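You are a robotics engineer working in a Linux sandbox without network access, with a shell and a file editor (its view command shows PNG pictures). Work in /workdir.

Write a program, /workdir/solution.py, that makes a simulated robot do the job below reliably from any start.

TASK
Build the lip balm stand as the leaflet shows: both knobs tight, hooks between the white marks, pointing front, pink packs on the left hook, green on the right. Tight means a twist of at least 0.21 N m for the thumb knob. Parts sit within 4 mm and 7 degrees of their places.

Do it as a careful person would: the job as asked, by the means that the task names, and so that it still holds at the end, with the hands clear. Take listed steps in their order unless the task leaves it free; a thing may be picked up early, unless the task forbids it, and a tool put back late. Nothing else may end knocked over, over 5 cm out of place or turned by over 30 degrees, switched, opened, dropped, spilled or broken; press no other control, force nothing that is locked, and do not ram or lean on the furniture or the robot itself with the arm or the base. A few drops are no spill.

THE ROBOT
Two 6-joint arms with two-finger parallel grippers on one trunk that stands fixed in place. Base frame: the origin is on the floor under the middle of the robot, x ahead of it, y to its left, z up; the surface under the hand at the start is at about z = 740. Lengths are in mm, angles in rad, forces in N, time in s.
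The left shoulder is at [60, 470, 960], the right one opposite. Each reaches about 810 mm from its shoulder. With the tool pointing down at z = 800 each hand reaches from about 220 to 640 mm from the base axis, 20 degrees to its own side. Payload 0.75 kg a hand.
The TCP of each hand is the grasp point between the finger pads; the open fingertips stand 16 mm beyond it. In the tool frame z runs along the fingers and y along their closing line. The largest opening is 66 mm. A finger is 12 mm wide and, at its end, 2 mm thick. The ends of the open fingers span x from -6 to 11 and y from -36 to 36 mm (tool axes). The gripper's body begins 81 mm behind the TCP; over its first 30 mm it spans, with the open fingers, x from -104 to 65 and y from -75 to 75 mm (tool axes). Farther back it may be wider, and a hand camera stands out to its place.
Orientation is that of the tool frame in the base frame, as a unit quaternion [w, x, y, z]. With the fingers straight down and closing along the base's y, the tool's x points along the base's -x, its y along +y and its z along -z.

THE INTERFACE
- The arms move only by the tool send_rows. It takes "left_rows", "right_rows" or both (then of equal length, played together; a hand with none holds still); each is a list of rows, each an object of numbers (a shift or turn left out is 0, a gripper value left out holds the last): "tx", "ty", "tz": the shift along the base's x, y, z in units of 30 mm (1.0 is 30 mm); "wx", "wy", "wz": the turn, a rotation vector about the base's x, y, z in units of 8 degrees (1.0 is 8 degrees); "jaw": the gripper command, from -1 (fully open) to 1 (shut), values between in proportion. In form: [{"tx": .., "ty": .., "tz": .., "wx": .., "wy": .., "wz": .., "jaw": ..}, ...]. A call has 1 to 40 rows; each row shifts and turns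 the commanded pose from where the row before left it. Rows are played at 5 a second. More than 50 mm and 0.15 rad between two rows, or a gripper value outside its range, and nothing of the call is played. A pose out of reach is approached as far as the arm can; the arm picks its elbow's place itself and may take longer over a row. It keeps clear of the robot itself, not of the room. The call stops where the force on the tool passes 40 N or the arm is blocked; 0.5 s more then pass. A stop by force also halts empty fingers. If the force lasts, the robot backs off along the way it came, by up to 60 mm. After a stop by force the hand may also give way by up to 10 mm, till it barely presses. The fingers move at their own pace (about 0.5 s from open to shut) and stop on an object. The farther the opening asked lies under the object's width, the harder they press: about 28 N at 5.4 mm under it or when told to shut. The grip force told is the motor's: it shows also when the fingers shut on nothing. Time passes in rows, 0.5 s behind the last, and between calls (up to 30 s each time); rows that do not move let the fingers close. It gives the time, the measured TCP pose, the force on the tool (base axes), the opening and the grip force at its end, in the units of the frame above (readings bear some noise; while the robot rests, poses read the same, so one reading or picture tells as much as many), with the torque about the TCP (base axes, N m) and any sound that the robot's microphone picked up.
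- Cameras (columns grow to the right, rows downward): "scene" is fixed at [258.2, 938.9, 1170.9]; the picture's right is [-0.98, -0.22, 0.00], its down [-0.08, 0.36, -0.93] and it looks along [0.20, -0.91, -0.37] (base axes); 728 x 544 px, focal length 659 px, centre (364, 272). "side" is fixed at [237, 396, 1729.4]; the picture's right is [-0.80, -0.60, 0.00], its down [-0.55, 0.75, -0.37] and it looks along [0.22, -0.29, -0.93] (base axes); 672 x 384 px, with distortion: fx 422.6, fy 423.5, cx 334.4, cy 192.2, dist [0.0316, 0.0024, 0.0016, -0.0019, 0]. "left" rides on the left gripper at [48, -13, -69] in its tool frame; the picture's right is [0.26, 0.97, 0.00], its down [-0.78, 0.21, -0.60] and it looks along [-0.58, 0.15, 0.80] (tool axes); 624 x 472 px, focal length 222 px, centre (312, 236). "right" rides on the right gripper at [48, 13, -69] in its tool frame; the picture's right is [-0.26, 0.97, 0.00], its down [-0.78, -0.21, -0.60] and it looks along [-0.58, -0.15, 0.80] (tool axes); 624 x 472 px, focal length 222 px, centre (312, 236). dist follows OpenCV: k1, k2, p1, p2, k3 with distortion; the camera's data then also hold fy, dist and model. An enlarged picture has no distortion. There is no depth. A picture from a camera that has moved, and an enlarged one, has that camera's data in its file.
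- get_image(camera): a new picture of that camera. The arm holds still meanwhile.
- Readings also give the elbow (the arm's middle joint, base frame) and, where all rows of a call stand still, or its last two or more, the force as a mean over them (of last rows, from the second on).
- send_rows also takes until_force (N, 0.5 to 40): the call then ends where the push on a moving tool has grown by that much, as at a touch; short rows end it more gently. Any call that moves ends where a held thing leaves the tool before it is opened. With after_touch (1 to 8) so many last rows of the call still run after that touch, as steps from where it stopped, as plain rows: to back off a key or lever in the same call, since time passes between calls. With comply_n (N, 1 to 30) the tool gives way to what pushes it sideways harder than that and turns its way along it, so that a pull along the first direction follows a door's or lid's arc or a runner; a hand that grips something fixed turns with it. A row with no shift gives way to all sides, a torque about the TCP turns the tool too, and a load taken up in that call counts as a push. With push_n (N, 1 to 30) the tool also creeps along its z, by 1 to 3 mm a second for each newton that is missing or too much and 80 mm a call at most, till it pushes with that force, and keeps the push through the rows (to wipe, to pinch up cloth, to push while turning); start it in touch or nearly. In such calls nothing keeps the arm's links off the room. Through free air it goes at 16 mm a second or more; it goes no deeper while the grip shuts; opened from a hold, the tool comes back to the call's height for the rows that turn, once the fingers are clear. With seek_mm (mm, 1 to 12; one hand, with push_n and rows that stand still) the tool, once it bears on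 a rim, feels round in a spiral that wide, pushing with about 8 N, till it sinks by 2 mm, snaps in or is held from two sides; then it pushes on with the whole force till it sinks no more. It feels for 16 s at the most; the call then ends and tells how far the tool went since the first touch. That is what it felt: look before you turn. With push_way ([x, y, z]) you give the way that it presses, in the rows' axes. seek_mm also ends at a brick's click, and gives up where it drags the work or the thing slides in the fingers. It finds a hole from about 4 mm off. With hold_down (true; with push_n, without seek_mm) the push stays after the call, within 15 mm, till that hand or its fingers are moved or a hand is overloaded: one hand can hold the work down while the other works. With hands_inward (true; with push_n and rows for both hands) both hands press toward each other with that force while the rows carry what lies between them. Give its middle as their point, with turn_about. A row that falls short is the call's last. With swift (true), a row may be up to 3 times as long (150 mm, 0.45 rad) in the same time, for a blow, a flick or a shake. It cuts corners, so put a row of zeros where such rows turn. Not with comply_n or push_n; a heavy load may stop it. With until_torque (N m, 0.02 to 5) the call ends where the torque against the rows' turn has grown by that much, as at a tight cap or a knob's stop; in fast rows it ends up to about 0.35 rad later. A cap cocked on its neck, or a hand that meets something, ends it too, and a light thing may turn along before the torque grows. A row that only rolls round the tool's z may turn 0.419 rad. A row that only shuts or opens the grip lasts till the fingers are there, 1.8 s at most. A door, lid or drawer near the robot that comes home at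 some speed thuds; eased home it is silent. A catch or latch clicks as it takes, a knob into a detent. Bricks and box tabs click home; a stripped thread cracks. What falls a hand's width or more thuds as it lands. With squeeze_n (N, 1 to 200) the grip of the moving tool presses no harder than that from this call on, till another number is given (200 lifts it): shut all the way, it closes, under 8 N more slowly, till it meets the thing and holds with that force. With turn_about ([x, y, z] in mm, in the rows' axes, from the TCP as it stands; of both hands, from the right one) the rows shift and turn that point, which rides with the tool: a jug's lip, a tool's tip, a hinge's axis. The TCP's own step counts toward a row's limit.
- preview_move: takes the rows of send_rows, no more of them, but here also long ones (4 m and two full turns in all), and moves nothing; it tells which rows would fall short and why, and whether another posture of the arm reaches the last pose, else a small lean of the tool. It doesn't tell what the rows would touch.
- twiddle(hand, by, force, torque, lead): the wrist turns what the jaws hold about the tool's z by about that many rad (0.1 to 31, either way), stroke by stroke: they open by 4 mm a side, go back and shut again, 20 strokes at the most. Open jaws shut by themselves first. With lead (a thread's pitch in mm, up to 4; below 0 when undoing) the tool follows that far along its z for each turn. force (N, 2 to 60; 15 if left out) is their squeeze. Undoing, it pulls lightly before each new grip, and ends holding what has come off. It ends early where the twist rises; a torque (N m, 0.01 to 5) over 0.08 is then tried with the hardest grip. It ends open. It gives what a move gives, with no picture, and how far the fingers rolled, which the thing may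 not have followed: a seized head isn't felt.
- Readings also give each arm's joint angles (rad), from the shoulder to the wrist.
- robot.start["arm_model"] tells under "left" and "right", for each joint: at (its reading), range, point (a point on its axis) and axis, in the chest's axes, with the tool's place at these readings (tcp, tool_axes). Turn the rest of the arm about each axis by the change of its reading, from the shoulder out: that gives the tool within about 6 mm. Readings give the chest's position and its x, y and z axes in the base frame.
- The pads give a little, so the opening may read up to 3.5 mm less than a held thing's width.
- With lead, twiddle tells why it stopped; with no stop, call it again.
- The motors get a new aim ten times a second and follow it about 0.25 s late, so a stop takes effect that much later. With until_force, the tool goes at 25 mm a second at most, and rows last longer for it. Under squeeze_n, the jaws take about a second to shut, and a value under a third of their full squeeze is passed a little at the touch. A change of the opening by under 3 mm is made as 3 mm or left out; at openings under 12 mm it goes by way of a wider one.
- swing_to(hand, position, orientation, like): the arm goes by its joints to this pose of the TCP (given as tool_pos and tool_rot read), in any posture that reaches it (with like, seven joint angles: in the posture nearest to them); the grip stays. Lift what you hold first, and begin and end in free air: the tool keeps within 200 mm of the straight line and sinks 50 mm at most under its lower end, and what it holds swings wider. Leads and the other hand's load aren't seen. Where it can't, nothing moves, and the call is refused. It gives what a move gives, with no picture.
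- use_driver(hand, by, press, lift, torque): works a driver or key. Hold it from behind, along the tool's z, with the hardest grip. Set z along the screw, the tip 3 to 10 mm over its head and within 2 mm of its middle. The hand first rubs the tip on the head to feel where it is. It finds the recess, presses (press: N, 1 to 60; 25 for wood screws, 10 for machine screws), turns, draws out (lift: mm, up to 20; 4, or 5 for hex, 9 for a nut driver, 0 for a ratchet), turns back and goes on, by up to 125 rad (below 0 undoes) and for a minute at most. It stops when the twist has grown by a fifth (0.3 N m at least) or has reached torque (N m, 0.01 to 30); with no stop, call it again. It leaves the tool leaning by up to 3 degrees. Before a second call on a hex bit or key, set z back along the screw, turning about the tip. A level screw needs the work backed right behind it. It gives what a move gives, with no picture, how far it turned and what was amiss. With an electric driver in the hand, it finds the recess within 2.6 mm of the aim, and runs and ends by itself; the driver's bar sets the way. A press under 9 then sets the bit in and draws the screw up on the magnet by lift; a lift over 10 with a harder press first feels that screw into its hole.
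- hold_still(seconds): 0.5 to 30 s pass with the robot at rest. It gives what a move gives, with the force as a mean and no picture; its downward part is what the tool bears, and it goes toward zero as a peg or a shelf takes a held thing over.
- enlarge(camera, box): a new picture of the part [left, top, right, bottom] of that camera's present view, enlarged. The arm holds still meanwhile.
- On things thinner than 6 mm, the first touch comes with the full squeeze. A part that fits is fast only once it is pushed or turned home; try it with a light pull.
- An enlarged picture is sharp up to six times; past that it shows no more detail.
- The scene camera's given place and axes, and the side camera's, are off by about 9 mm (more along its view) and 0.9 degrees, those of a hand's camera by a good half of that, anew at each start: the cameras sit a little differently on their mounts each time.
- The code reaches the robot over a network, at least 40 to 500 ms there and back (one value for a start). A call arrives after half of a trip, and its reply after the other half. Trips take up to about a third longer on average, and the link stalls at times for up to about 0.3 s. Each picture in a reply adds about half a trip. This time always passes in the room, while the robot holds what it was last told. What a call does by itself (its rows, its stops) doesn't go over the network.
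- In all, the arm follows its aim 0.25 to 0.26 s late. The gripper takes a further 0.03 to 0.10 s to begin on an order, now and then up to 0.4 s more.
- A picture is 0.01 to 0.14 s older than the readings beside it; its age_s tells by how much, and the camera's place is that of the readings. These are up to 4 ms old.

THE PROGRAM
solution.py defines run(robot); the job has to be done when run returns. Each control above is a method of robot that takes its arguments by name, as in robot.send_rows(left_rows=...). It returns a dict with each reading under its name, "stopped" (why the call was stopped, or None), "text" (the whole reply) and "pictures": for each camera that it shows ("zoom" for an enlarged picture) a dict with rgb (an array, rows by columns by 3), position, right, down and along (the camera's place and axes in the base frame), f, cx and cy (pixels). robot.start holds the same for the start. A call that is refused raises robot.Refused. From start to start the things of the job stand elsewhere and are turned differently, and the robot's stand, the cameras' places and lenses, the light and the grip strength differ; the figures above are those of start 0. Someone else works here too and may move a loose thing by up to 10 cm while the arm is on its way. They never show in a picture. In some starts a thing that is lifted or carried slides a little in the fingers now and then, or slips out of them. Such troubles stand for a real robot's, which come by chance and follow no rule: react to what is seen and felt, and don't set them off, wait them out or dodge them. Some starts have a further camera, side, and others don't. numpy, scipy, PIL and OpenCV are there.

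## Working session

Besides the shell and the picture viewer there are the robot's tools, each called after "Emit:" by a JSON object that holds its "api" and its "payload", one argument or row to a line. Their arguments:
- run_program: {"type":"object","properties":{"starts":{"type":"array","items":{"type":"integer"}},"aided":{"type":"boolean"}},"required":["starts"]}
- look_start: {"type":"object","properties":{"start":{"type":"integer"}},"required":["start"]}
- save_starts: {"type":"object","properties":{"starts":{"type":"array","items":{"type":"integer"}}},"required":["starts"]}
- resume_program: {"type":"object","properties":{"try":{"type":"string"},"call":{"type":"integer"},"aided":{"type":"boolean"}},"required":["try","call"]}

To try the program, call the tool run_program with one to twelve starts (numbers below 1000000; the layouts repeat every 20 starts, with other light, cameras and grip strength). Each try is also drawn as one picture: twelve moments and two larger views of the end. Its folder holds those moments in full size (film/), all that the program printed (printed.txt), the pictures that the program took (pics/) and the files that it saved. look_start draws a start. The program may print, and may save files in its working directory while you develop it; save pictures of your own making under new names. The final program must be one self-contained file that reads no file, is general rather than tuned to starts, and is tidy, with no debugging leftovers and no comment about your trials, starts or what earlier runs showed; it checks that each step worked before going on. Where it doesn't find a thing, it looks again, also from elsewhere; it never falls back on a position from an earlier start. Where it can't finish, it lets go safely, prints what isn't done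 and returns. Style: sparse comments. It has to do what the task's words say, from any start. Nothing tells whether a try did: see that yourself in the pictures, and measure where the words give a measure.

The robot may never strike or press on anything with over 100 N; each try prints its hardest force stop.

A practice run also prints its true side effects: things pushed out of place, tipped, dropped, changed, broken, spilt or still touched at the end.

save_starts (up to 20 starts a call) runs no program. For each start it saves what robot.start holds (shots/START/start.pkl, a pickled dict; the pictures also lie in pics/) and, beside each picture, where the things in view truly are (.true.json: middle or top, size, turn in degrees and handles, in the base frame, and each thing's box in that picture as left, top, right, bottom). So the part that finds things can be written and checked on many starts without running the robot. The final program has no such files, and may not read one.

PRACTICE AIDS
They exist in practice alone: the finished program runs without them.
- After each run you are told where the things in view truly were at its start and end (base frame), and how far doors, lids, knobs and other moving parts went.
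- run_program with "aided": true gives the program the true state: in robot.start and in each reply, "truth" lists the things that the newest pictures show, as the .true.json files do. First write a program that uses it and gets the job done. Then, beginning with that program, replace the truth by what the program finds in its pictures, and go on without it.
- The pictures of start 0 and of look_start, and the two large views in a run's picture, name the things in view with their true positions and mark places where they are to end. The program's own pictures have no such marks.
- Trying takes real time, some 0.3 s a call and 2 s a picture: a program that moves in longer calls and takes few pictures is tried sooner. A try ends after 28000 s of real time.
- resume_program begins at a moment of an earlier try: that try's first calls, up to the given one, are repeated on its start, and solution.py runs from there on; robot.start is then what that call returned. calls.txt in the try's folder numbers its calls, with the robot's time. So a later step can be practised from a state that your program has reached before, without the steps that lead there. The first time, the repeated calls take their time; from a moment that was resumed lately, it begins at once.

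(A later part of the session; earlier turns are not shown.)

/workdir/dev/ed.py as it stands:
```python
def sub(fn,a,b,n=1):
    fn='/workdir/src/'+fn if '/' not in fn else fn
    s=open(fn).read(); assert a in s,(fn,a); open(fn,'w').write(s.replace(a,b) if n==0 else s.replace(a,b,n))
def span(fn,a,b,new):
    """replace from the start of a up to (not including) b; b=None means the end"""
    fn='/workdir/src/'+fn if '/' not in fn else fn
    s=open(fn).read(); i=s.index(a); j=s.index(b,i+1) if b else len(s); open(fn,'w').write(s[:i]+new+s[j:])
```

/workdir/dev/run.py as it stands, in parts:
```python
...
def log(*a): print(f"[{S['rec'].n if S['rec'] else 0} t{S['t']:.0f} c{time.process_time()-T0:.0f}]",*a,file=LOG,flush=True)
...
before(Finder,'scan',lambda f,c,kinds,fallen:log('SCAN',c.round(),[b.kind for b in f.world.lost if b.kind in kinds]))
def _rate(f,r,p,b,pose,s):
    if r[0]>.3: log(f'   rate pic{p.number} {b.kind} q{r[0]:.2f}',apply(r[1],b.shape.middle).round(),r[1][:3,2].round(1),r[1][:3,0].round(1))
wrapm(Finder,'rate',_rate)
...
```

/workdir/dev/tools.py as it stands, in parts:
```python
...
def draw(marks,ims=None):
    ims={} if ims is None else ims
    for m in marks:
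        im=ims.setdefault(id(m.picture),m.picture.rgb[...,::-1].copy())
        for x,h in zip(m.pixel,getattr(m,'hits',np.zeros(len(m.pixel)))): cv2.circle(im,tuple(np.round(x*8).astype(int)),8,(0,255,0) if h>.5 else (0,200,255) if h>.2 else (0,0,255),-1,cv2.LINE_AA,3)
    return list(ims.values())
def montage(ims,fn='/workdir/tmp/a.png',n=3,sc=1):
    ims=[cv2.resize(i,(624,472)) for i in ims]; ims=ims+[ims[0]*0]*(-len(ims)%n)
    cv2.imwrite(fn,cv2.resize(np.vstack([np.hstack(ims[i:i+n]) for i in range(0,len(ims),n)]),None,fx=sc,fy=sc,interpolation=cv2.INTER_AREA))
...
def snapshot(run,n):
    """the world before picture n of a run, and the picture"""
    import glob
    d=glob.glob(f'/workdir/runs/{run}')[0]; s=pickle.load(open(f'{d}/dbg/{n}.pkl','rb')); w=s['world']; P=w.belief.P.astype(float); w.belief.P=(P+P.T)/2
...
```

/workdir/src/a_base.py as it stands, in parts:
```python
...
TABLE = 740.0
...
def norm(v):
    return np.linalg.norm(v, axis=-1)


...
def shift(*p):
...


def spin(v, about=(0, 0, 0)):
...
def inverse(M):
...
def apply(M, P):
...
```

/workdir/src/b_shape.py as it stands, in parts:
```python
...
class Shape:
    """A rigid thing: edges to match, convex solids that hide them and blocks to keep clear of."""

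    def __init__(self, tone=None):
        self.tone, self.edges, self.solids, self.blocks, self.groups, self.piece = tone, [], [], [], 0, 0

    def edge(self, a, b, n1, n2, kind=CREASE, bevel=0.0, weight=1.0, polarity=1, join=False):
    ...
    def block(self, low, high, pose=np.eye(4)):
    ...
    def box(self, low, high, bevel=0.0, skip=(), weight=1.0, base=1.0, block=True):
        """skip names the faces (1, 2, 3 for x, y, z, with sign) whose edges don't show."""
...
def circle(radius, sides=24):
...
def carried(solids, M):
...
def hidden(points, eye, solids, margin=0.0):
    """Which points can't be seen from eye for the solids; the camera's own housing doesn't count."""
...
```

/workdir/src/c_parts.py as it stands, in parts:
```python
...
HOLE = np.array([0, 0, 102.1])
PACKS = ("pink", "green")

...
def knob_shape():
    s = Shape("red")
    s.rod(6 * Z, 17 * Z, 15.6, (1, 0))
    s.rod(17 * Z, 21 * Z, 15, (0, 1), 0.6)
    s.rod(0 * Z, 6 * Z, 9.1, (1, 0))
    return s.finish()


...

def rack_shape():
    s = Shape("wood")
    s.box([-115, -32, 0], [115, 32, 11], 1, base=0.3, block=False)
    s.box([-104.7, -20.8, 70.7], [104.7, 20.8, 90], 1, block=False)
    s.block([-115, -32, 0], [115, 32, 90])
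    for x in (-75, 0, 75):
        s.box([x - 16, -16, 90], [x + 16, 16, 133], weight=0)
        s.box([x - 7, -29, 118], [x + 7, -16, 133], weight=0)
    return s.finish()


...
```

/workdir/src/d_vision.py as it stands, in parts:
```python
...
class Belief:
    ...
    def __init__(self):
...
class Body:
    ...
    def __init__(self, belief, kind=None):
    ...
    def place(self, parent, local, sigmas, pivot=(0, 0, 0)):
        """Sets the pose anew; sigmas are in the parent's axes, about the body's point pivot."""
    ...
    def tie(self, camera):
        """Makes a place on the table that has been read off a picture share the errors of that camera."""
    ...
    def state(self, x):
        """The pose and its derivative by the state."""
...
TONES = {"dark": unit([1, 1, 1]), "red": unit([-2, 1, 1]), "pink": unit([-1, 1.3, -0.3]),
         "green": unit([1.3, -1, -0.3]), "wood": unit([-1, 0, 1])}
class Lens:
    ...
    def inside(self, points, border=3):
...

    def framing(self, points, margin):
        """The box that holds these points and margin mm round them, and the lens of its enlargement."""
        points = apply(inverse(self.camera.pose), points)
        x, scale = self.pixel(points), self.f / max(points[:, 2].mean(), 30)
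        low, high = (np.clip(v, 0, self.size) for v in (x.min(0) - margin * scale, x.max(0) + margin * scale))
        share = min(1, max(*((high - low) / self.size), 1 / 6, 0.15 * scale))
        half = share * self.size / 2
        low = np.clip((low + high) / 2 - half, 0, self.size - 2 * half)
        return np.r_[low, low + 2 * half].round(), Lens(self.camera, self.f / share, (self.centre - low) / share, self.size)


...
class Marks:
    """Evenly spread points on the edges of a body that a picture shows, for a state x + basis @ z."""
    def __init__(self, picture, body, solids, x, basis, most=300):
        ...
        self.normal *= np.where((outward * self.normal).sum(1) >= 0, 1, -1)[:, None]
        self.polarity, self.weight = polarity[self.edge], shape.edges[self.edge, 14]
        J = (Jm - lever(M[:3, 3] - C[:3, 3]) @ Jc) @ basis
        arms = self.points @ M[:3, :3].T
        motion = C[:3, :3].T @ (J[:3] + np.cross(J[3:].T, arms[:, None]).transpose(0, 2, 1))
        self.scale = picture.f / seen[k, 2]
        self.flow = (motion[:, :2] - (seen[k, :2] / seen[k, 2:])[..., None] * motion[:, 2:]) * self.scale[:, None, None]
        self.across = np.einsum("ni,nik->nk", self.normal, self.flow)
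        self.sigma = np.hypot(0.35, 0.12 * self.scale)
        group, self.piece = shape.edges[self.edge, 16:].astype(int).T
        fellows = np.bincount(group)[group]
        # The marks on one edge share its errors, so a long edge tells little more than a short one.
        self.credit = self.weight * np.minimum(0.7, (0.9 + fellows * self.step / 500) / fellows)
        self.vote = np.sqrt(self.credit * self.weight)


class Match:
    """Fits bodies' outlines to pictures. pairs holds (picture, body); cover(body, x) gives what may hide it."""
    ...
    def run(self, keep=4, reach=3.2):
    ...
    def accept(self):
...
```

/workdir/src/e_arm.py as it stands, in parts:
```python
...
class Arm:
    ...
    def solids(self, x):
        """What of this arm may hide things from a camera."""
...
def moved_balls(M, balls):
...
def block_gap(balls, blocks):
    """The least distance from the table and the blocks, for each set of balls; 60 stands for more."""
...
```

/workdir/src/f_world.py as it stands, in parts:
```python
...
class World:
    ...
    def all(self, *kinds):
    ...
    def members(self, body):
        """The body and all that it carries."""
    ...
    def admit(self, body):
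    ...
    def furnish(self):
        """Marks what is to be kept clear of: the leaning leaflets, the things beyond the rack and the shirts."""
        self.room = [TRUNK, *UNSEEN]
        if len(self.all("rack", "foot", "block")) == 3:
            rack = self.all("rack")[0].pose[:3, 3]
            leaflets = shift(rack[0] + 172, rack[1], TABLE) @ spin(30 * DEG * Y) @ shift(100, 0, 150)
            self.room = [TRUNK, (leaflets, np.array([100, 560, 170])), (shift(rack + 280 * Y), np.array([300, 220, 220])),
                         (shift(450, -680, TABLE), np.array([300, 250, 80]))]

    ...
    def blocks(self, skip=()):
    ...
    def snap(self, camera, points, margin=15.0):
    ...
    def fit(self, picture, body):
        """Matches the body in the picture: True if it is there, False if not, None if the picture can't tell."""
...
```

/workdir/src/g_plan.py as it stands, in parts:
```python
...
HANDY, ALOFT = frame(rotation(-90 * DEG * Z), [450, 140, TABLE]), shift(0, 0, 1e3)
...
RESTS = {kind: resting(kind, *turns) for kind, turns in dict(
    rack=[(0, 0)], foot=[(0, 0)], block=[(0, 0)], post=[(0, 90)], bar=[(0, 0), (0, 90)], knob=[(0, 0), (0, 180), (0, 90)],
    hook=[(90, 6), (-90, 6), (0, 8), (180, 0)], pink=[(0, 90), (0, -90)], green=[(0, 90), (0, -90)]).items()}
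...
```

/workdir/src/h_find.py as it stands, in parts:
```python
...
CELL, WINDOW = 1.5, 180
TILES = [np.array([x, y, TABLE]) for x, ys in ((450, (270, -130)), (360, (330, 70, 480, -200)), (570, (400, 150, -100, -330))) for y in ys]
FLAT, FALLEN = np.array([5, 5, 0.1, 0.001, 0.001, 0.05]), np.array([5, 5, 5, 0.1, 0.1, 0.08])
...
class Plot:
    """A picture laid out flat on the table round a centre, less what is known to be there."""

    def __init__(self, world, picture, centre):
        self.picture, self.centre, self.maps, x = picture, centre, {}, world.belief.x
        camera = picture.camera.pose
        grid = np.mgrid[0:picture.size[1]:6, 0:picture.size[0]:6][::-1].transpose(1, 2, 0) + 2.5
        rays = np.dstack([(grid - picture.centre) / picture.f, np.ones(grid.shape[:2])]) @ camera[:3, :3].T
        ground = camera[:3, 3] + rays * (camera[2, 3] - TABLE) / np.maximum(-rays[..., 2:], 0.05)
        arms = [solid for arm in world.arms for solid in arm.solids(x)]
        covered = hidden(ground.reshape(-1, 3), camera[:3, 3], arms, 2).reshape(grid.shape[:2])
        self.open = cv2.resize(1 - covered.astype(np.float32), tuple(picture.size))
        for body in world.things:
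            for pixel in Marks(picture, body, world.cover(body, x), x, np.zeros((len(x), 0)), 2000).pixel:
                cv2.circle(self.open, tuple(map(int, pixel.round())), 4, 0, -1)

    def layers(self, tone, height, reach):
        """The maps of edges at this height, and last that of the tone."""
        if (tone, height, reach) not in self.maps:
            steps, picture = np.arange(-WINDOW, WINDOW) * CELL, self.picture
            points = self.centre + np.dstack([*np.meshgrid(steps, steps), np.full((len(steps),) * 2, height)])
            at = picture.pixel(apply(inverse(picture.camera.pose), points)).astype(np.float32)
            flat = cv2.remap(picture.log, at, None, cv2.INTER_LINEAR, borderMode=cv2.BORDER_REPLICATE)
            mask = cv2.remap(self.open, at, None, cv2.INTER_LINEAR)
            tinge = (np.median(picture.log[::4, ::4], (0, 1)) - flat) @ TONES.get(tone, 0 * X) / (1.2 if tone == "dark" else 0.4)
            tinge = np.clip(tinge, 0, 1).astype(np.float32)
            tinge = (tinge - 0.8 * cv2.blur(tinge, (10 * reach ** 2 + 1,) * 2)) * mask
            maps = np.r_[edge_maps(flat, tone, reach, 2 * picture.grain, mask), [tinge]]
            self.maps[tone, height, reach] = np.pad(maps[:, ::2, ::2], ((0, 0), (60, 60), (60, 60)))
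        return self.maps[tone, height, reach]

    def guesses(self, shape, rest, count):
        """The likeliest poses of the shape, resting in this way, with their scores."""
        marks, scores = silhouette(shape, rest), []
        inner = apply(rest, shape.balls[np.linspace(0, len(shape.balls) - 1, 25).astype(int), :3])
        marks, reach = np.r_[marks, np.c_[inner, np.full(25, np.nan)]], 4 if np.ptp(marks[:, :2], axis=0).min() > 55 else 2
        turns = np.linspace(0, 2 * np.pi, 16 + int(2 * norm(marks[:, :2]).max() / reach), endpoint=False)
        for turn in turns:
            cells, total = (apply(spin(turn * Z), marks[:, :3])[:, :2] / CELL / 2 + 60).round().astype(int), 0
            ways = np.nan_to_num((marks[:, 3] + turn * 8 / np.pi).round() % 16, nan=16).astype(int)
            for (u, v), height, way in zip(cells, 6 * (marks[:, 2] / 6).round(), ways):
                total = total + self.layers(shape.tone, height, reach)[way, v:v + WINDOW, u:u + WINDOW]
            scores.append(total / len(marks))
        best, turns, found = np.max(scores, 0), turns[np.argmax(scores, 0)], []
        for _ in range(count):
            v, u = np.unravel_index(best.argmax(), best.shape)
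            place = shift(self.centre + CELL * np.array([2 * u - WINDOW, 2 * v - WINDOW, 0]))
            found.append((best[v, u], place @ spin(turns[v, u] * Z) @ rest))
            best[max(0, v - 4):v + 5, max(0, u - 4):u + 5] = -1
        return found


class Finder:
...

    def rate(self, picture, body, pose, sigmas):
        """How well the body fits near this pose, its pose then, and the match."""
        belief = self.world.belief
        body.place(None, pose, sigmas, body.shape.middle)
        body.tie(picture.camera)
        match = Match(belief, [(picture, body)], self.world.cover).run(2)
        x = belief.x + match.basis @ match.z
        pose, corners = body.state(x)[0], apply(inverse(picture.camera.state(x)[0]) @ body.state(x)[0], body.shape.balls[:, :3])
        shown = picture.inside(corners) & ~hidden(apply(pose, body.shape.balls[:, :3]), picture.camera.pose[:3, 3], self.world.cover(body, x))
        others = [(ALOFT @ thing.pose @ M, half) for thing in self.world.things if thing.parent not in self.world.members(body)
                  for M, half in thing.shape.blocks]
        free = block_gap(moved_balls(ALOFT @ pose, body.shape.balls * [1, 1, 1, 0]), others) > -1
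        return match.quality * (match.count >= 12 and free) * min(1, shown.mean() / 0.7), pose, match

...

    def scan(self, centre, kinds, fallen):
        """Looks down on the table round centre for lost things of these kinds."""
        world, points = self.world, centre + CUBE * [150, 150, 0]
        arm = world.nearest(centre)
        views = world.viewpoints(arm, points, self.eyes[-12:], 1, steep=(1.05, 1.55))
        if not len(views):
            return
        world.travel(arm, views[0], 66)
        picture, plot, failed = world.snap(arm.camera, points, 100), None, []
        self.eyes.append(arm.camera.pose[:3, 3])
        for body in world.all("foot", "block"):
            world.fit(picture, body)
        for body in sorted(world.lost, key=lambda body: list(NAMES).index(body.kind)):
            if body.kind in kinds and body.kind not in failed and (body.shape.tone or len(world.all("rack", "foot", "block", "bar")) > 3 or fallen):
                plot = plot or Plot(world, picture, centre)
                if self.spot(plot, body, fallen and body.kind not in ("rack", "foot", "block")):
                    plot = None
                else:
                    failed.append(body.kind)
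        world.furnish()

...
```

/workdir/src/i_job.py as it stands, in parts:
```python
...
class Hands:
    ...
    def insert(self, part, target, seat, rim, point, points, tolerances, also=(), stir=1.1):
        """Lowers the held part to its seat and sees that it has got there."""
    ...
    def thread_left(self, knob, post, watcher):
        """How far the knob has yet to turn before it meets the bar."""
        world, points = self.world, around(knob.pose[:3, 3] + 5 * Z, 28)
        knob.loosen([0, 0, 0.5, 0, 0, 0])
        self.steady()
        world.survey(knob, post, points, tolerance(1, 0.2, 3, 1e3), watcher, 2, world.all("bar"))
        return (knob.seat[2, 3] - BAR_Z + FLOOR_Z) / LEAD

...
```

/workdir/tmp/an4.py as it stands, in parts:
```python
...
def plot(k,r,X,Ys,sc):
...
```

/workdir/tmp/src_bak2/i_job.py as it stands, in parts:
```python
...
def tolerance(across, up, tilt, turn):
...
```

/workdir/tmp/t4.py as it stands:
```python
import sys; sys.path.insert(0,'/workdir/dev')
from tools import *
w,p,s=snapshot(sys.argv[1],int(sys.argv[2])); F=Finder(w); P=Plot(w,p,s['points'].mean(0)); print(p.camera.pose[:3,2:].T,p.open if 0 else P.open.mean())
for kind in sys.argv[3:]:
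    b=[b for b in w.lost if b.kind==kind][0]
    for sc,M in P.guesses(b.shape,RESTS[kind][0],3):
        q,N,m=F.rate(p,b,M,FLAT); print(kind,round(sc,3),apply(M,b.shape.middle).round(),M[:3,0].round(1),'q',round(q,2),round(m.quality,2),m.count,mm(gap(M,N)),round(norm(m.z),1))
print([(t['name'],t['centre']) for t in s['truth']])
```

View /workdir/tmp/b.png

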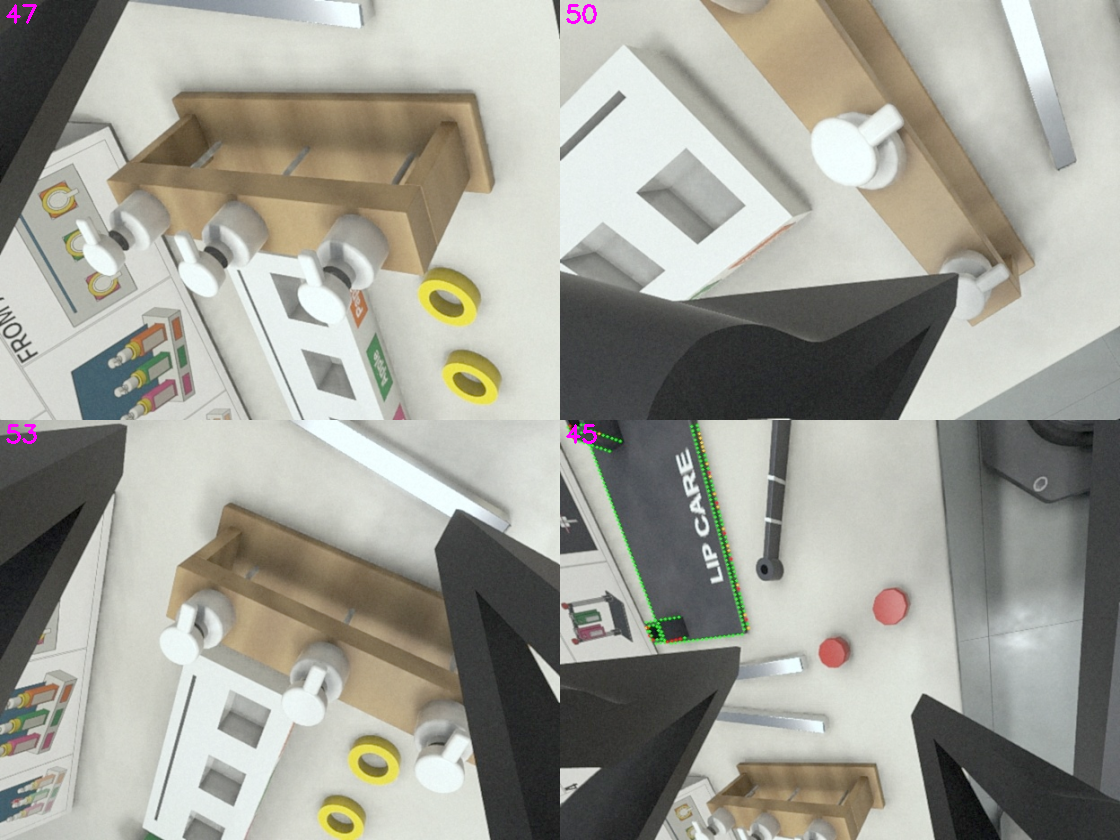

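```bash
cd /workdir; export OMP_NUM_THREADS=1; for r in 026_start2 026_start4; do grep -B3 "FOUND post" runs/$r/log.txt | cut -c1-120; done; grep -h "rate.*knob" runs/026_start{1,2,4}/log.txt | cut -c1-110 | head -40
```

```text
[56 t63 c18]    rate pic41 post q0.57 [237. 234. 749.] [-0. -1. -0.] [ 1.  -0.  -0.2]
[56 t63 c18]    rate pic41 post q0.38 [238. 270. 750.] [-0. -1.  0.] [ 1.  -0.  -0.2]
[56 t63 c18]    rate pic41 post q0.57 [237. 234. 749.] [-0. -1. -0.] [ 1.  -0.  -0.2]
[56 t63 c18] FOUND post [240.  346.2 751.1] -1.1 [-287.5 -133.7    1. ]
--
[57 t63 c19]    rate pic42 post q0.53 [653. 252. 750.] [ 0.1 -1.  -0.1] [1.  0.1 0.1]
[58 t63 c19]    rate pic43 post q0.63 [459. 517. 748.] [ 1.  -0.1  0.1] [0.1 1.  0.2]
[58 t63 c19]    rate pic43 post q0.64 [458. 513. 752.] [ 1. -0.  0.] [0.  1.  0.2]
[58 t63 c19] FOUND post [346.5 517.8 748.7] 88.1 [-59.6  82.3   4.2]
[56 t55 c15]    rate pic44 post q0.55 [182. 187. 748.] [ 0. -1. -0.] [1. 0. 0.]
[56 t55 c15]    rate pic44 post q0.52 [182. 234. 748.] [-0.  1.  0.] [-1. -0. -0.]
[56 t55 c15]    rate pic44 post q0.55 [182. 196. 748.] [ 0. -1. -0.] [1. 0. 0.]
[56 t55 c15] FOUND post [181.4 307.8 748. ] 0.4 [-337.7 -119.2   -0. ]
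--
[63 t64 c17]    rate pic50 post q0.67 [482. 418. 748.] [ 1.  0. -0.] [-0.  1. -0.]
[63 t64 c17]    rate pic50 post q0.50 [487. 418. 748.] [-1. -0. -0.] [ 0. -1.  0.]
[63 t64 c17]    rate pic50 post q0.67 [482. 418. 748.] [ 1.  0. -0.] [-0.  1. -0.]
[63 t64 c17] FOUND post [369.7 412.8 748. ] 92.6 [-9.4  5.8  0. ]
[11 t11 c3]    rate pic5 knob q0.74 [320. 343. 750.] [-0.  0.  1.] [-0.5 -0.9 -0. ]
[11 t11 c3]    rate pic5 knob q0.83 [310. 405. 750.] [-0.  0.  1.] [-0.5 -0.9  0. ]
[11 t11 c3]    rate pic5 knob q0.34 [568. 458. 750.] [0. 0. 1.] [-0.5  0.9 -0. ]
[11 t11 c3]    rate pic5 knob q0.81 [312. 402. 750.] [-0.  0.  1.] [1.  0.2 0. ]
[12 t11 c3]    rate pic7 knob q0.56 [313. 400. 750.] [-0.  0.  1.] [1.  0.2 0. ]
[12 t11 c3]    rate pic7 knob q0.55 [313. 400. 750.] [-0.  0.  1.] [1.  0.2 0. ]
[12 t11 c3]    rate pic5 knob q0.70 [322. 340. 750.] [-0.  0.  1.] [-0.5 -0.9 -0. ]
[12 t11 c3]    rate pic5 knob q0.37 [566. 469. 751.] [-0.  0.  1.] [-0.5  0.9 -0. ]
[12 t11 c3]    rate pic5 knob q0.33 [579. 518. 750.] [ 0. -0.  1.] [-0.5 -0.9  0. ]
[12 t11 c3]    rate pic5 knob q0.36 [587. 534. 751.] [0. 0. 1.] [ 0. -1.  0.]
[13 t11 c3]    rate pic8 knob q0.55 [322. 340. 750.] [-0.  0.  1.] [-0.5 -0.9  0. ]
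[42 t49 c10]    rate pic30 knob q0.75 [327. 335. 750.] [-0. -0.  1.] [ 0.2 -1.  -0. ]
[42 t49 c10]    rate pic30 knob q0.77 [327. 335. 750.] [-0. -0.  1.] [0.6 0.8 0. ]
[43 t49 c10]    rate pic31 knob q0.53 [327. 335. 750.] [-0. -0.  1.] [0.6 0.8 0. ]
[43 t49 c10]    rate pic31 knob q0.53 [327. 335. 750.] [-0. -0.  1.] [ 0.2 -1.  -0. ]
[50 t60 c13]    rate pic36 knob q0.44 [408. 690. 751.] [ 0. -0.  1.] [ 0.2 -1.  -0. ]
[50 t60 c13]    rate pic36 knob q0.35 [408. 610. 751.] [ 0. -0.  1.] [ 0.2 -1.  -0. ]
[50 t60 c13]    rate pic36 knob q0.45 [408. 690. 750.] [ 0. -0.  1.] [0.1 1.  0. ]
[50 t60 c13]    rate pic36 knob q0.37 [409. 613. 750.] [0. 0. 1.] [ 0.1  1.  -0. ]
[50 t60 c13]    rate pic36 knob q0.45 [408. 689. 751.] [ 0. -0.  1.] [ 0.8  0.5 -0. ]
[56 t68 c14]    rate pic40 knob q0.77 [327. 336. 750.] [-0. -0.  1.] [ 0.4 -0.9 -0. ]
[56 t68 c14]    rate pic40 knob q0.75 [327. 336. 750.] [-0. -0.  1.] [0.4 0.9 0. ]
[56 t68 c14]    rate pic40 knob q0.75 [327. 336. 750.] [-0. -0.  1.] [-0.3  0.9  0. ]
[57 t68 c14]    rate pic41 knob q0.49 [327. 335. 750.] [-0. -0.  1.] [ 0.4 -0.9  0. ]
[57 t68 c14]    rate pic41 knob q0.49 [327. 335. 750.] [-0. -0.  1.] [-0.3  0.9 -0. ]
[57 t68 c14]    rate pic41 knob q0.48 [327. 335. 750.] [-0. -0.  1.] [0.4 0.9 0. ]
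[59 t72 c15]    rate pic42 knob q0.35 [705. 407. 750.] [0. 0. 1.] [ 0.9  0.4 -0. ]
[64 t79 c16]    rate pic45 knob q0.38 [ 573. -494.  751.] [-0.  0.  1.] [ 0.8 -0.5  0. ]
[65 t79 c16]    rate pic46 knob q0.32 [ 573. -493.  751.] [-0.  0.  1.] [ 0.8 -0.5  0. ]
[67 t83 c16]    rate pic47 knob q0.79 [322. 336. 742.] [-0. -0.  1.] [ 1. -0.  0.]
[67 t83 c16]    rate pic47 knob q0.44 [322. 335. 747.] [ 0.2  0.  -1. ] [ 0.6 -0.8  0.1]
[67 t83 c16]    rate pic47 knob q0.44 [331. 334. 756.] [-1.   0.1  0. ] [-0.1 -1.   0. ]
[67 t83 c16]    rate pic47 knob q0.65 [322. 335. 748.] [0.9 0.3 0.2] [-0.3  0.9  0.1]
[67 t83 c16]    rate pic47 knob q0.35 [323. 336. 750.] [ 0.1 -0.  -1. ] [-0.3  1.  -0.1]
[67 t83 c16]    rate pic47 knob q0.59 [324. 336. 754.] [ 0.9 -0.5  0.1] [ 0.5  0.9 -0.1]
[68 t83 c16]    rate pic48 knob q0.71 [325. 335. 746.] [-0.1 -0.   1. ] [ 1.  -0.1  0.1]
[68 t83 c16]    rate pic48 knob q0.36 [318. 335. 742.] [0.9 0.3 0.2] [-0.3  0.9  0.1]
[68 t83 c17]    rate pic48 knob q0.34 [317. 337. 741.] [ 0.9 -0.4  0.2] [ 0.5  0.9 -0.1]
[68 t83 c17]    rate pic48 knob q0.71 [325. 335. 747.] [-0.1 -0.   1. ] [ 1.  -0.   0.1]
[11 t10 c3]    rate pic5 knob q0.84 [286. 355. 750.] [-0.  0.  1.] [ 1. -0.  0.]
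```

```bash
cd /workdir; export OMP_NUM_THREADS=1; python - <<'E'
import cv2,numpy as np
L=[('026_start2',41),('026_start2',43),('026_start4',44),('026_start1',7),('026_start1',41),('026_start1',48)]
ims=[]
for r,n in L:
    im=cv2.resize(cv2.imread(f'runs/{r}/dbg/{n}.jpg'),(500,378),interpolation=cv2.INTER_AREA); cv2.putText(im,r[-2:]+' '+str(n),(5,22),0,.8,(255,0,255),2); ims.append(im)
cv2.imwrite('tmp/a.png',np.vstack([np.hstack(ims[:3]),np.hstack(ims[3:])]))
E
```

```text
(no output)
```

View /workdir/tmp/a.png

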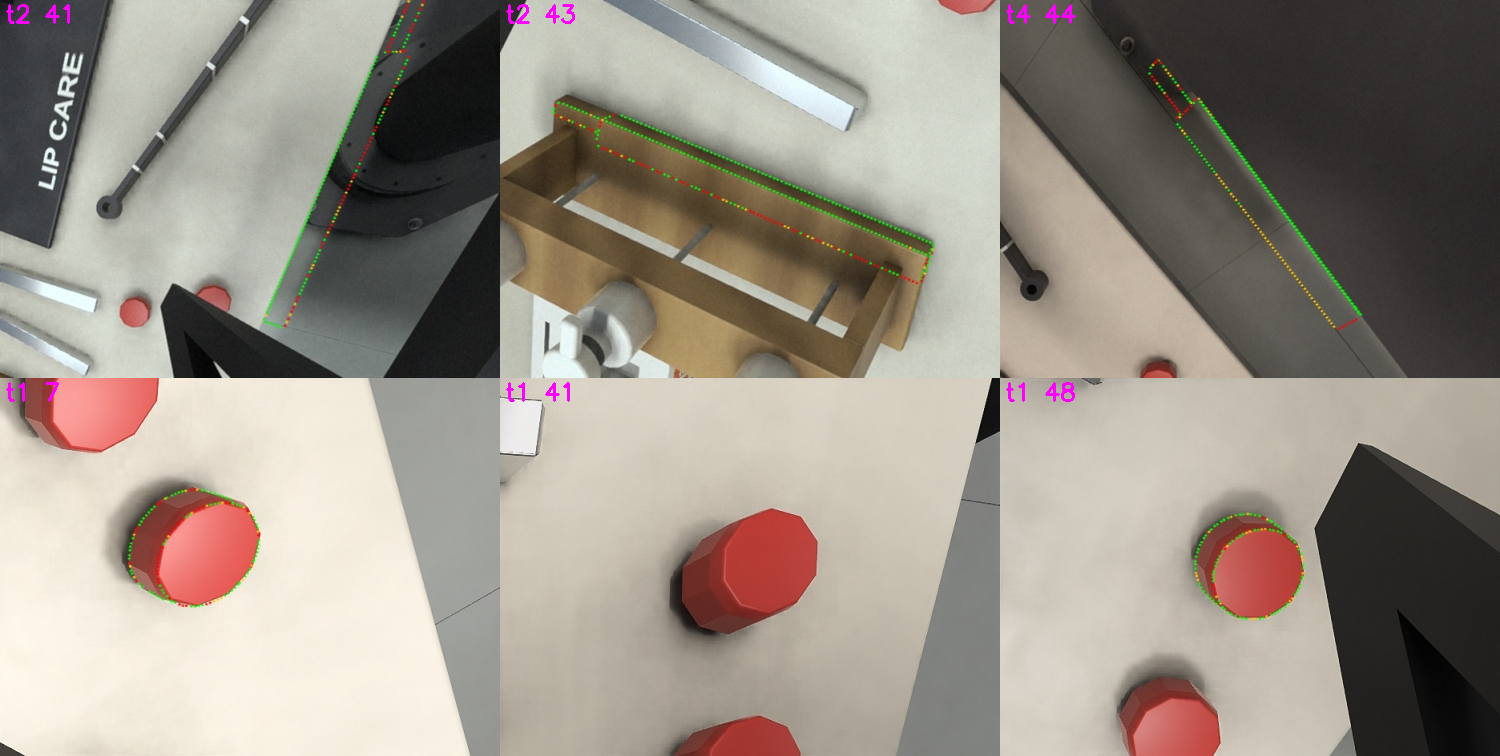

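```bash
cd /workdir; export OMP_NUM_THREADS=1; cat > tmp/e.py <<'E'
import sys; sys.path.insert(0,'/workdir/dev')
from ed import *
sub('b_shape.py','''    def __init__(self, tone=None):
        self.tone, self.edges, self.solids, self.blocks, self.groups, self.piece = tone, [], [], [], 0, 0
''','''    def __init__(self, tone=None, rough=0.12):
        self.tone, self.rough = tone, rough
        self.edges, self.solids, self.blocks, self.groups, self.piece = [], [], [], 0, 0
''')
sub('d_vision.py','np.hypot(0.35, 0.12 * self.scale)','np.hypot(0.35, shape.rough * self.scale)')
sub('c_parts.py','Shape("red")','Shape("red", 0.22)')
sub('c_parts.py','''def rack_shape():
    s = Shape("wood")''','''def rack_shape():
    s = Shape("wood", 0.5)''')
sub('c_parts.py','''    s.block([-115, -32, 0], [115, 32, 90])
''','''    s.block([-115, -32, 0], [115, 32, 90])
    for x in (-99.7, 99.7):
        s.box([x - 5, -20.8, 11], [x + 5, 20.8, 70.7], 1, skip=(3, -3), weight=0.5, block=False)
''')
sub('i_job.py','tolerance(1, 0.2, 3, 1e3)','tolerance(1, 0.25, 3, 1e3)')
sub('h_find.py','''TILES = [np.array([x, y, TABLE]) for x, ys in ((450, (270, -130)), (360, (330, 70, 480, -200)), (570, (400, 150, -100, -330))) for y in ys]''',
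'''TILES = [np.array([x, y, TABLE]) for x, ys in ((450, (-130, 200, 440)), (360, (330, 70, -200)), (570, (400, 150, -100, -330))) for y in ys]''')
sub('h_find.py','''        for body in world.things:
            for pixel''','''        table = ~covered & (np.abs(ground[..., :2] - [420, 100]) < [160, 450]).all(-1)
        self.table = np.median(picture.log[::6, ::6][table if table.any() else ~table], 0)
        for body in world.things:
            for pixel''')
sub('h_find.py','''    def layers(self''','''    def tinge(self, colours, tone):
        return np.clip((self.table - colours) @ TONES.get(tone, 0 * X) / (1.2 if tone == "dark" else 0.4), 0, 1).astype(np.float32)

    def stands_out(self, marks, solids):
        """Whether a coloured thing shows its colour along its outline, or a bright one has the table all round it."""
        picture, tone, camera = marks.picture, marks.body.shape.tone, marks.picture.camera.pose
        at = (marks.pixel + marks.normal * marks.scale[:, None] * (-2 if tone else 5))[marks.polarity > 0]
        colours = picture.log[tuple(np.clip(at, 0, picture.size - 1).astype(int).T[::-1])]
        if tone:
            return (self.tinge(colours, tone) > 0.35).sum() > 0.5 * len(at)
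        change = (colours - self.table)[~hidden(picture.ground(at), camera[:3, 3], solids, 2)]
        return ((np.abs(change.mean(1) + 0.1) < 0.45) & (np.ptp(change, axis=1) < 0.15)).sum() >= 0.7 * len(change)

    def layers(self''')
sub('h_find.py','''            tinge = (np.median(picture.log[::4, ::4], (0, 1)) - flat) @ TONES.get(tone, 0 * X) / (1.2 if tone == "dark" else 0.4)
            tinge = np.clip(tinge, 0, 1).astype(np.float32)
''','''            tinge = self.tinge(flat, tone)
''')
span('h_find.py','''        camera = picture.camera.pose
        grid''','''        arms = [''','''        ground = picture.ground(np.mgrid[0:picture.size[1]:6, 0:picture.size[0]:6][::-1].transpose(1, 2, 0) + 2.5)
''')
sub('h_find.py','camera[:3, 3], arms, 2).reshape(grid.shape[:2])','picture.camera.pose[:3, 3], arms, 2).reshape(ground.shape[:2])')
sub('d_vision.py','''    def framing(self''','''    def ground(self, pixels):
        """Where these pixels' rays meet the table."""
        C = self.camera.pose
        rays = (pixels - self.centre) / self.f @ C[:3, :2].T + C[:3, 2]
        return C[:3, 3] + rays * (C[2, 3] - TABLE) / np.maximum(-rays[..., 2:], 0.05)

    def framing(self''')
span('h_find.py','    def rate(self','    def scan(self','''    def rate(self, plot, picture, body, pose, sigmas):
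        """How well the body fits near this pose, its pose then, and the match."""
        world, balls = self.world, body.shape.balls
        body.place(None, pose, sigmas, body.shape.middle)
        body.tie(picture.camera)
        match = Match(world.belief, [(picture, body)], world.cover).run(2)
        x = world.belief.x + match.basis @ match.z
        pose, camera, cover = body.state(x)[0], picture.camera.state(x)[0], world.cover(body, x)
        points = apply(pose, balls[:, :3])
        shown = picture.inside(apply(inverse(camera), points)) & ~hidden(points, camera[:3, 3], cover)
        others = [(ALOFT @ M, half) for M, half in world.blocks(world.members(body))[len(world.room):]]
        likely = (match.count >= 12 and match.quality > 0.2 and plot.stands_out(match.marks[0], cover)
                  and block_gap(moved_balls(ALOFT @ pose, balls * [1, 1, 1, 0]), others) > -1)
        return match.quality * likely * min(1, shown.mean() / 0.7), pose, match

    def spot(self, plot, body, fallen):
        """Looks for a lost body in the plot, and once more closely at what might be it."""
        world, camera, sigmas = self.world, plot.picture.camera, FALLEN if fallen else FLAT
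        guesses = [guess for rest in RESTS[body.kind][:None if fallen else 1] for guess in plot.guesses(body.shape, rest, 6)]
        rated = []
        for score, pose in sorted(guesses, key=lambda guess: -guess[0])[:8]:
            for turn in (0, np.pi)[:(score > 0.06) * (1 + (body.kind in ("foot", "block")))]:
                rated.append(self.rate(plot, plot.picture, body, spin(turn * Z, apply(pose, body.shape.middle)) @ pose, sigmas))
        poses = [pose for quality, pose, _ in sorted(rated, key=lambda entry: -entry[0])[:5] if quality > 0.3]
        while poses:
            middles = apply(np.array(poses), body.shape.middle)
            near, picture = norm(middles - middles[0]) < 45, world.snap(camera, apply(poses[0], body.shape.corners), 35)
            rated = [self.rate(plot, picture, body, pose, sigmas) for pose in itertools.compress(poses, near)]
            quality, pose, _ = max(rated, key=lambda entry: entry[0])
            if quality > (0.45 if body.kind == "rack" else 0.55):
                self.rate(plot, picture, body, pose, sigmas)[2].accept()
                world.admit(body)
                return True
            poses = list(itertools.compress(poses, ~near))
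        return False

''')
sub('h_find.py','''len(world.all("rack", "foot", "block", "bar")) > 3 or fallen)''','''len(world.all("rack", "foot", "block")) == 3)''')
sub('dev/run.py','def _rate(f,r,p,b,pose,s):\n    if r[0]>.3:','def _rate(f,r,plot,p,b,pose,s):\n    if r[2].quality>.4 and r[0]==0: log(f"   veto pic{p.number} {b.kind} q{r[2].quality:.2f}",apply(r[1],b.shape.middle).round())\n    if r[0]>.3:')
sub('tmp/t4.py','F.rate(p,b','F.rate(P,p,b')
E
python tmp/e.py; for a in "026_start2 44 rack" "026_start2 48 rack" "026_start2 51 rack"; do python tmp/t4.py $a 2>&1 | head -4 | cut -c1-200; done; grep -n "SCAN\|pic4[4-9]\|pic5[0-3]" runs/026_start2/log.txt | tail -32 | cut -c1-90 | head -20
```

```text
[[   0.31    0.08   -0.95]
 [ 400.95 -275.59 1023.69]] 0.74886787
rack 0.33 [ 441. -142.  806.] [-1.  0.  0.] q 0.0 0.2 208 [-3.4 -4.5 0.0 | 0.0 -0.0 -1.1] 1.1
rack 0.307 [ 444. -121.  806.] [ 1.  -0.2  0. ] q 0.0 0.18 198 [-4.2 4.6 0.0 | 0.0 0.0 -1.3] 1.4
[[   0.21    0.12   -0.97]
 [ 291.38  164.65 1049.87]] 0.7083315
rack 0.318 [423.  28. 806.] [ 1.  -0.2  0. ] q 0.0 0.23 220 [5.2 3.4 0.0 | 0.0 0.0 0.1] 1.3
rack 0.303 [408.  34. 806.] [-1.   0.3  0. ] q 0.0 0.14 219 [1.1 0.2 -0.0 | -0.0 -0.0 5.2] 1.8
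[[   0.26   -0.29   -0.92]
 [ 370.95 -183.67 1058.02]] 0.74681413
rack 0.256 [444. -59. 806.] [-1.  0.  0.] q 0.25 0.27 112 [-0.6 6.1 0.0 | -0.0 0.0 -3.2] 1.7
rack 0.234 [444. -74. 806.] [1.  0.2 0. ] q 0.0 0.19 129 [-7.8 -4.7 -0.0 | -0.0 -0.0 -1.4] 1.9
154:[60 t71 c19]   pic44 right x1.3 foot q0.53 n64 z2.9 d[-1.7 -8.6 -4.9 | 0.5 0.1 -0.7]
155:[60 t71 c19]   pic44 right x1.3 foot q0.78 n58 z1.7 d[-3.9 -14.6 -3.2 | 1.2 0.4 -3.8]
156:[60 t71 c19]   pic44 right x1.3 block q0.82 n262 z3.9 d[0.8 -5.6 -2.4 | 0.2 0.3 0.2]
157:[60 t71 c20] SCAN [360. 330. 740.] ['knob', 'rack']
159:[62 t74 c20]   pic45 left x1.5 foot q0.81 n222 z4.2 d[-3.1 -0.6 1.4 | 1.4 -1.6 3.0]
160:[62 t74 c20]    rate pic45 knob q0.87 [296. 343. 746.] [-0.3 -0.   1. ] [ 0.9 -0.4  0.
161:[62 t74 c20]    rate pic45 knob q0.39 [293. 343. 746.] [ 1.  -0.1  0. ] [ 0.1  1.  -0.
162:[62 t74 c20]    rate pic45 knob q0.47 [299. 343. 744.] [-0.9 -0.1  0.3] [ 0.1 -1.  -0.
163:[62 t74 c21]    rate pic45 knob q0.46 [581. 546. 759.] [-0.9 -0.5  0.1] [ 0.5 -0.9  0.
164:[63 t74 c21]    rate pic46 knob q0.60 [296. 343. 749.] [-0.3 -0.   1. ] [ 0.9 -0.4  0.
165:[63 t74 c21]    rate pic46 knob q0.40 [301. 343. 742.] [-0.9 -0.2  0.4] [ 0.1 -1.  -0.
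166:[63 t74 c21]    rate pic46 knob q0.64 [296. 343. 749.] [-0.3 -0.   1. ] [ 0.9 -0.4  0.
168:[63 t74 c21]    rate pic45 rack q0.34 [464. 541. 807.] [-0.  0.  1.] [ 1.  -0.1  0. ]
169:[64 t74 c21]    rate pic47 rack q0.50 [465. 543. 807.] [-0.  0.  1.] [ 1. -0.  0.]
170:[64 t74 c21] SCAN [360.  70. 740.] ['rack']
172:[66 t79 c21]   pic48 left x1.4 foot q0.84 n175 z1.7 d[-1.8 0.5 0.0 | 0.1 -0.1 0.1]
173:[66 t79 c21]   pic48 left x1.4 block q0.08 n242 z1.0 d[0.3 1.0 0.5 | 0.0 -0.0 0.2]
174:[66 t79 c22]   pic48 left x1.4 block q0.72 n245 z1.2 d[11.1 2.4 -1.8 | 0.8 -0.4 3.6]
175:[66 t79 c22] SCAN [360. 480. 740.] ['rack']
177:[68 t83 c23]    rate pic49 rack q0.36 [464. 543. 806.] [-0.  0.  1.] [-1.  0. -0.]
```

```bash
cd /workdir; export OMP_NUM_THREADS=1; cat > tmp/e.py <<'E'
import sys; sys.path.insert(0,'/workdir/dev')
from ed import *
span('h_find.py','''    def __init__(self, world, picture, centre):''','''    def tinge(''','''    def __init__(self, world, picture, centre):
        self.picture, self.centre, self.maps, x = picture, centre, {}, world.belief.x
        ground = picture.ground(np.mgrid[0:picture.size[1]:6, 0:picture.size[0]:6][::-1].transpose(1, 2, 0) + 2.5)

        def clear_of(solids):
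            covered = hidden(ground.reshape(-1, 3), picture.camera.pose[:3, 3], solids, 2).reshape(ground.shape[:2])
            return cv2.resize(1 - covered.astype(np.float32), tuple(picture.size))

        self.open = clear_of([solid for arm in world.arms for solid in arm.solids(x)])
        self.unlike = {tone: clear_of([solid for body in world.things if body.shape.tone == tone
                                       for solid in carried(body.shape.solids, body.pose)]) for tone in (None, *TONES)}
        weights = (self.open[2::6, 2::6] > 0.5) * 1.0 + (np.abs(ground[..., :2] - [420, 100]) < [160, 450]).all(-1)
        self.table = np.median(picture.log[2::6, 2::6][weights == weights.max()], 0)
        for body in world.things:
            for pixel in Marks(picture, body, world.cover(body, x), x, np.zeros((len(x), 0)), 2000).pixel:
                cv2.circle(self.open, tuple(map(int, pixel.round())), 4, 0, -1)

''')
sub('h_find.py','mask = cv2.remap(self.open, at','mask = cv2.remap(self.open * self.unlike[tone], at')
E
python tmp/e.py; for a in "026_start2 45 rack" "026_start2 49 rack" "026_start2 52 rack"; do python tmp/t4.py $a 2>&1 | head -5 | cut -c1-200; done; python - <<'E'
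import sys; sys.path.insert(0,'/workdir/dev')
from tools import *
ims=[]
for a,n in ((45,47),(49,50),(52,53)):
    w,p,s=snapshot('026_start2',n); F=Finder(w); P=Plot(w,p,s['points'].mean(0)); b=[b for b in w.lost if b.kind=='rack'][0]
    q,N,m=F.rate(P,p,b,shift(468,542,740),FLAT); print(q,m.quality,N[:3,3]); ims+=draw(m.marks)
montage(ims,sc=.8)
E
```

```text
[[   0.5     0.35   -0.79]
 [ 219.21  336.06 1036.11]] 0.70934427
rack 0.277 [423. 513. 806.] [1.  0.2 0. ] q 0.0 0.13 215 [-1.7 4.7 0.0 | 0.0 -0.0 1.5] 1.3
rack 0.272 [465. 519. 806.] [1. 0. 0.] q 0.39 0.39 202 [-0.3 22.0 0.0 | -0.0 -0.0 -3.6] 4.6
rack 0.254 [420. 495. 806.] [1. 0. 0.] q 0.0 0.17 226 [3.1 -3.6 0.0 | 0.0 0.0 -1.5] 1.1
[[  -0.52    0.19   -0.83]
 [ 431.62  484.99 1054.59]] 0.6782674
rack 0.238 [480. 522. 806.] [-1.  0.  0.] q 0.34 0.37 212 [-4.5 3.3 0.0 | 0.0 0.0 1.2] 1.2
rack 0.228 [501. 546. 806.] [1. 0. 0.] q 0.25 0.32 112 [4.8 -3.4 -0.0 | -0.0 -0.0 -0.9] 1.2
rack 0.223 [486. 540. 806.] [-1.  -0.1  0. ] q 0.27 0.3 145 [-3.6 3.0 0.0 | -0.0 0.0 -4.8] 1.9
[[   0.18    0.5    -0.85]
 [ 449.31  351.56 1086.07]] 0.7426155
rack 0.289 [417. 580. 806.] [-0.1  1.   0. ] q 0.0 0.21 86 [2.8 4.2 0.0 | -0.0 0.0 -2.8] 1.4
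rack 0.261 [429. 541. 806.] [-0.2  1.   0. ] q 0.0 0.11 136 [-0.0 1.6 0.0 | 0.0 0.0 -1.2] 0.5
rack 0.24 [504. 532. 806.] [0.9 0.4 0. ] q 0.0 0.15 157 [-2.4 3.7 0.0 | 0.0 0.0 2.6] 1.3
0.6726597310079664 0.6726597310079664 [464.99 543.13 740.  ]
0.516473369850369 0.516473369850369 [464.05 542.56 740.  ]
0.8067541054688905 0.8067541054688905 [463.16 542.73 740.  ]
```

View /workdir/tmp/a.png

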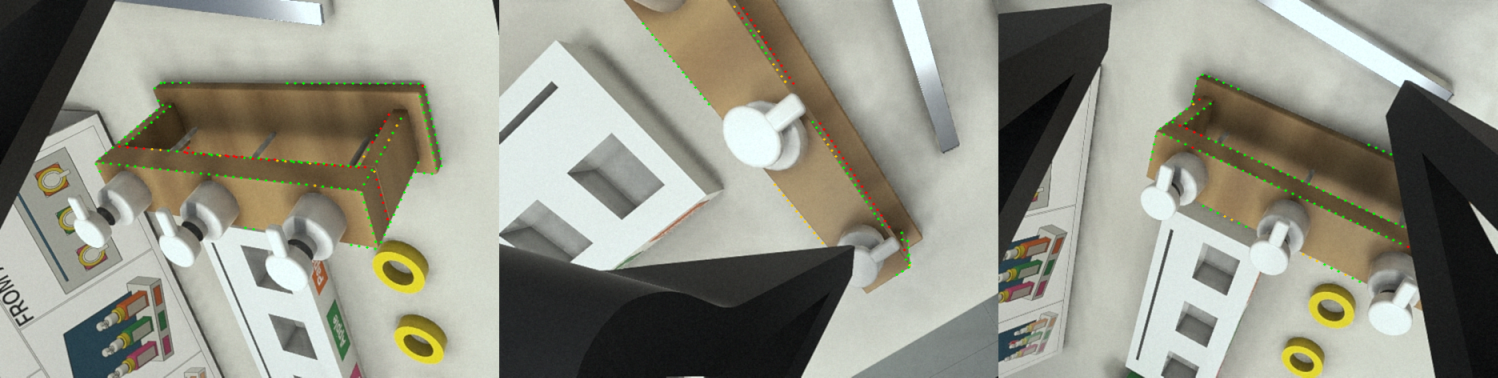

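```bash
cd /workdir; export OMP_NUM_THREADS=1; cat > tmp/e.py <<'E'
import sys; sys.path.insert(0,'/workdir/dev')
from ed import *
sub('h_find.py','best[max(0, v - 4):v + 5, max(0, u - 4):u + 5] = -1','cv2.circle(best, (int(u), int(v)), 2 * reach + 1, -1, -1)')
sub('h_find.py','''        world, camera, sigmas = self.world, plot.picture.camera, FALLEN if fallen else FLAT
''','''        world, camera = self.world, plot.picture.camera
        sigmas = 2.2 * FLAT if body.kind in LARGE else FALLEN if fallen else FLAT
''')
sub('h_find.py','fallen and body.kind not in ("rack", "foot", "block")','fallen')
sub('h_find.py','(0.45 if body.kind == "rack" else 0.55)','0.55')
sub('h_find.py','len(world.all("rack", "foot", "block")) == 3','len(world.all(*LARGE)) == 3',0)
sub('f_world.py','len(self.all("rack", "foot", "block")) == 3','len(self.all(*LARGE)) == 3')
sub('c_parts.py','PACKS = ("pink", "green")','PACKS, LARGE = ("pink", "green"), ("foot", "block", "rack")')
sub('h_find.py','''        for body in world.all("foot", "block"):
            world.fit(picture, body)''','''        for body in world.all(*LARGE):
            world.fit(picture, body)''')
E
python tmp/e.py; cat solution.py
```

```text
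import sys; sys.path.insert(0,'/workdir/dev')
from run import *
S['until']=0; import j_main; j_main.ATTEMPTS=1
@guarded
def run(robot):
    new(robot).run()
```

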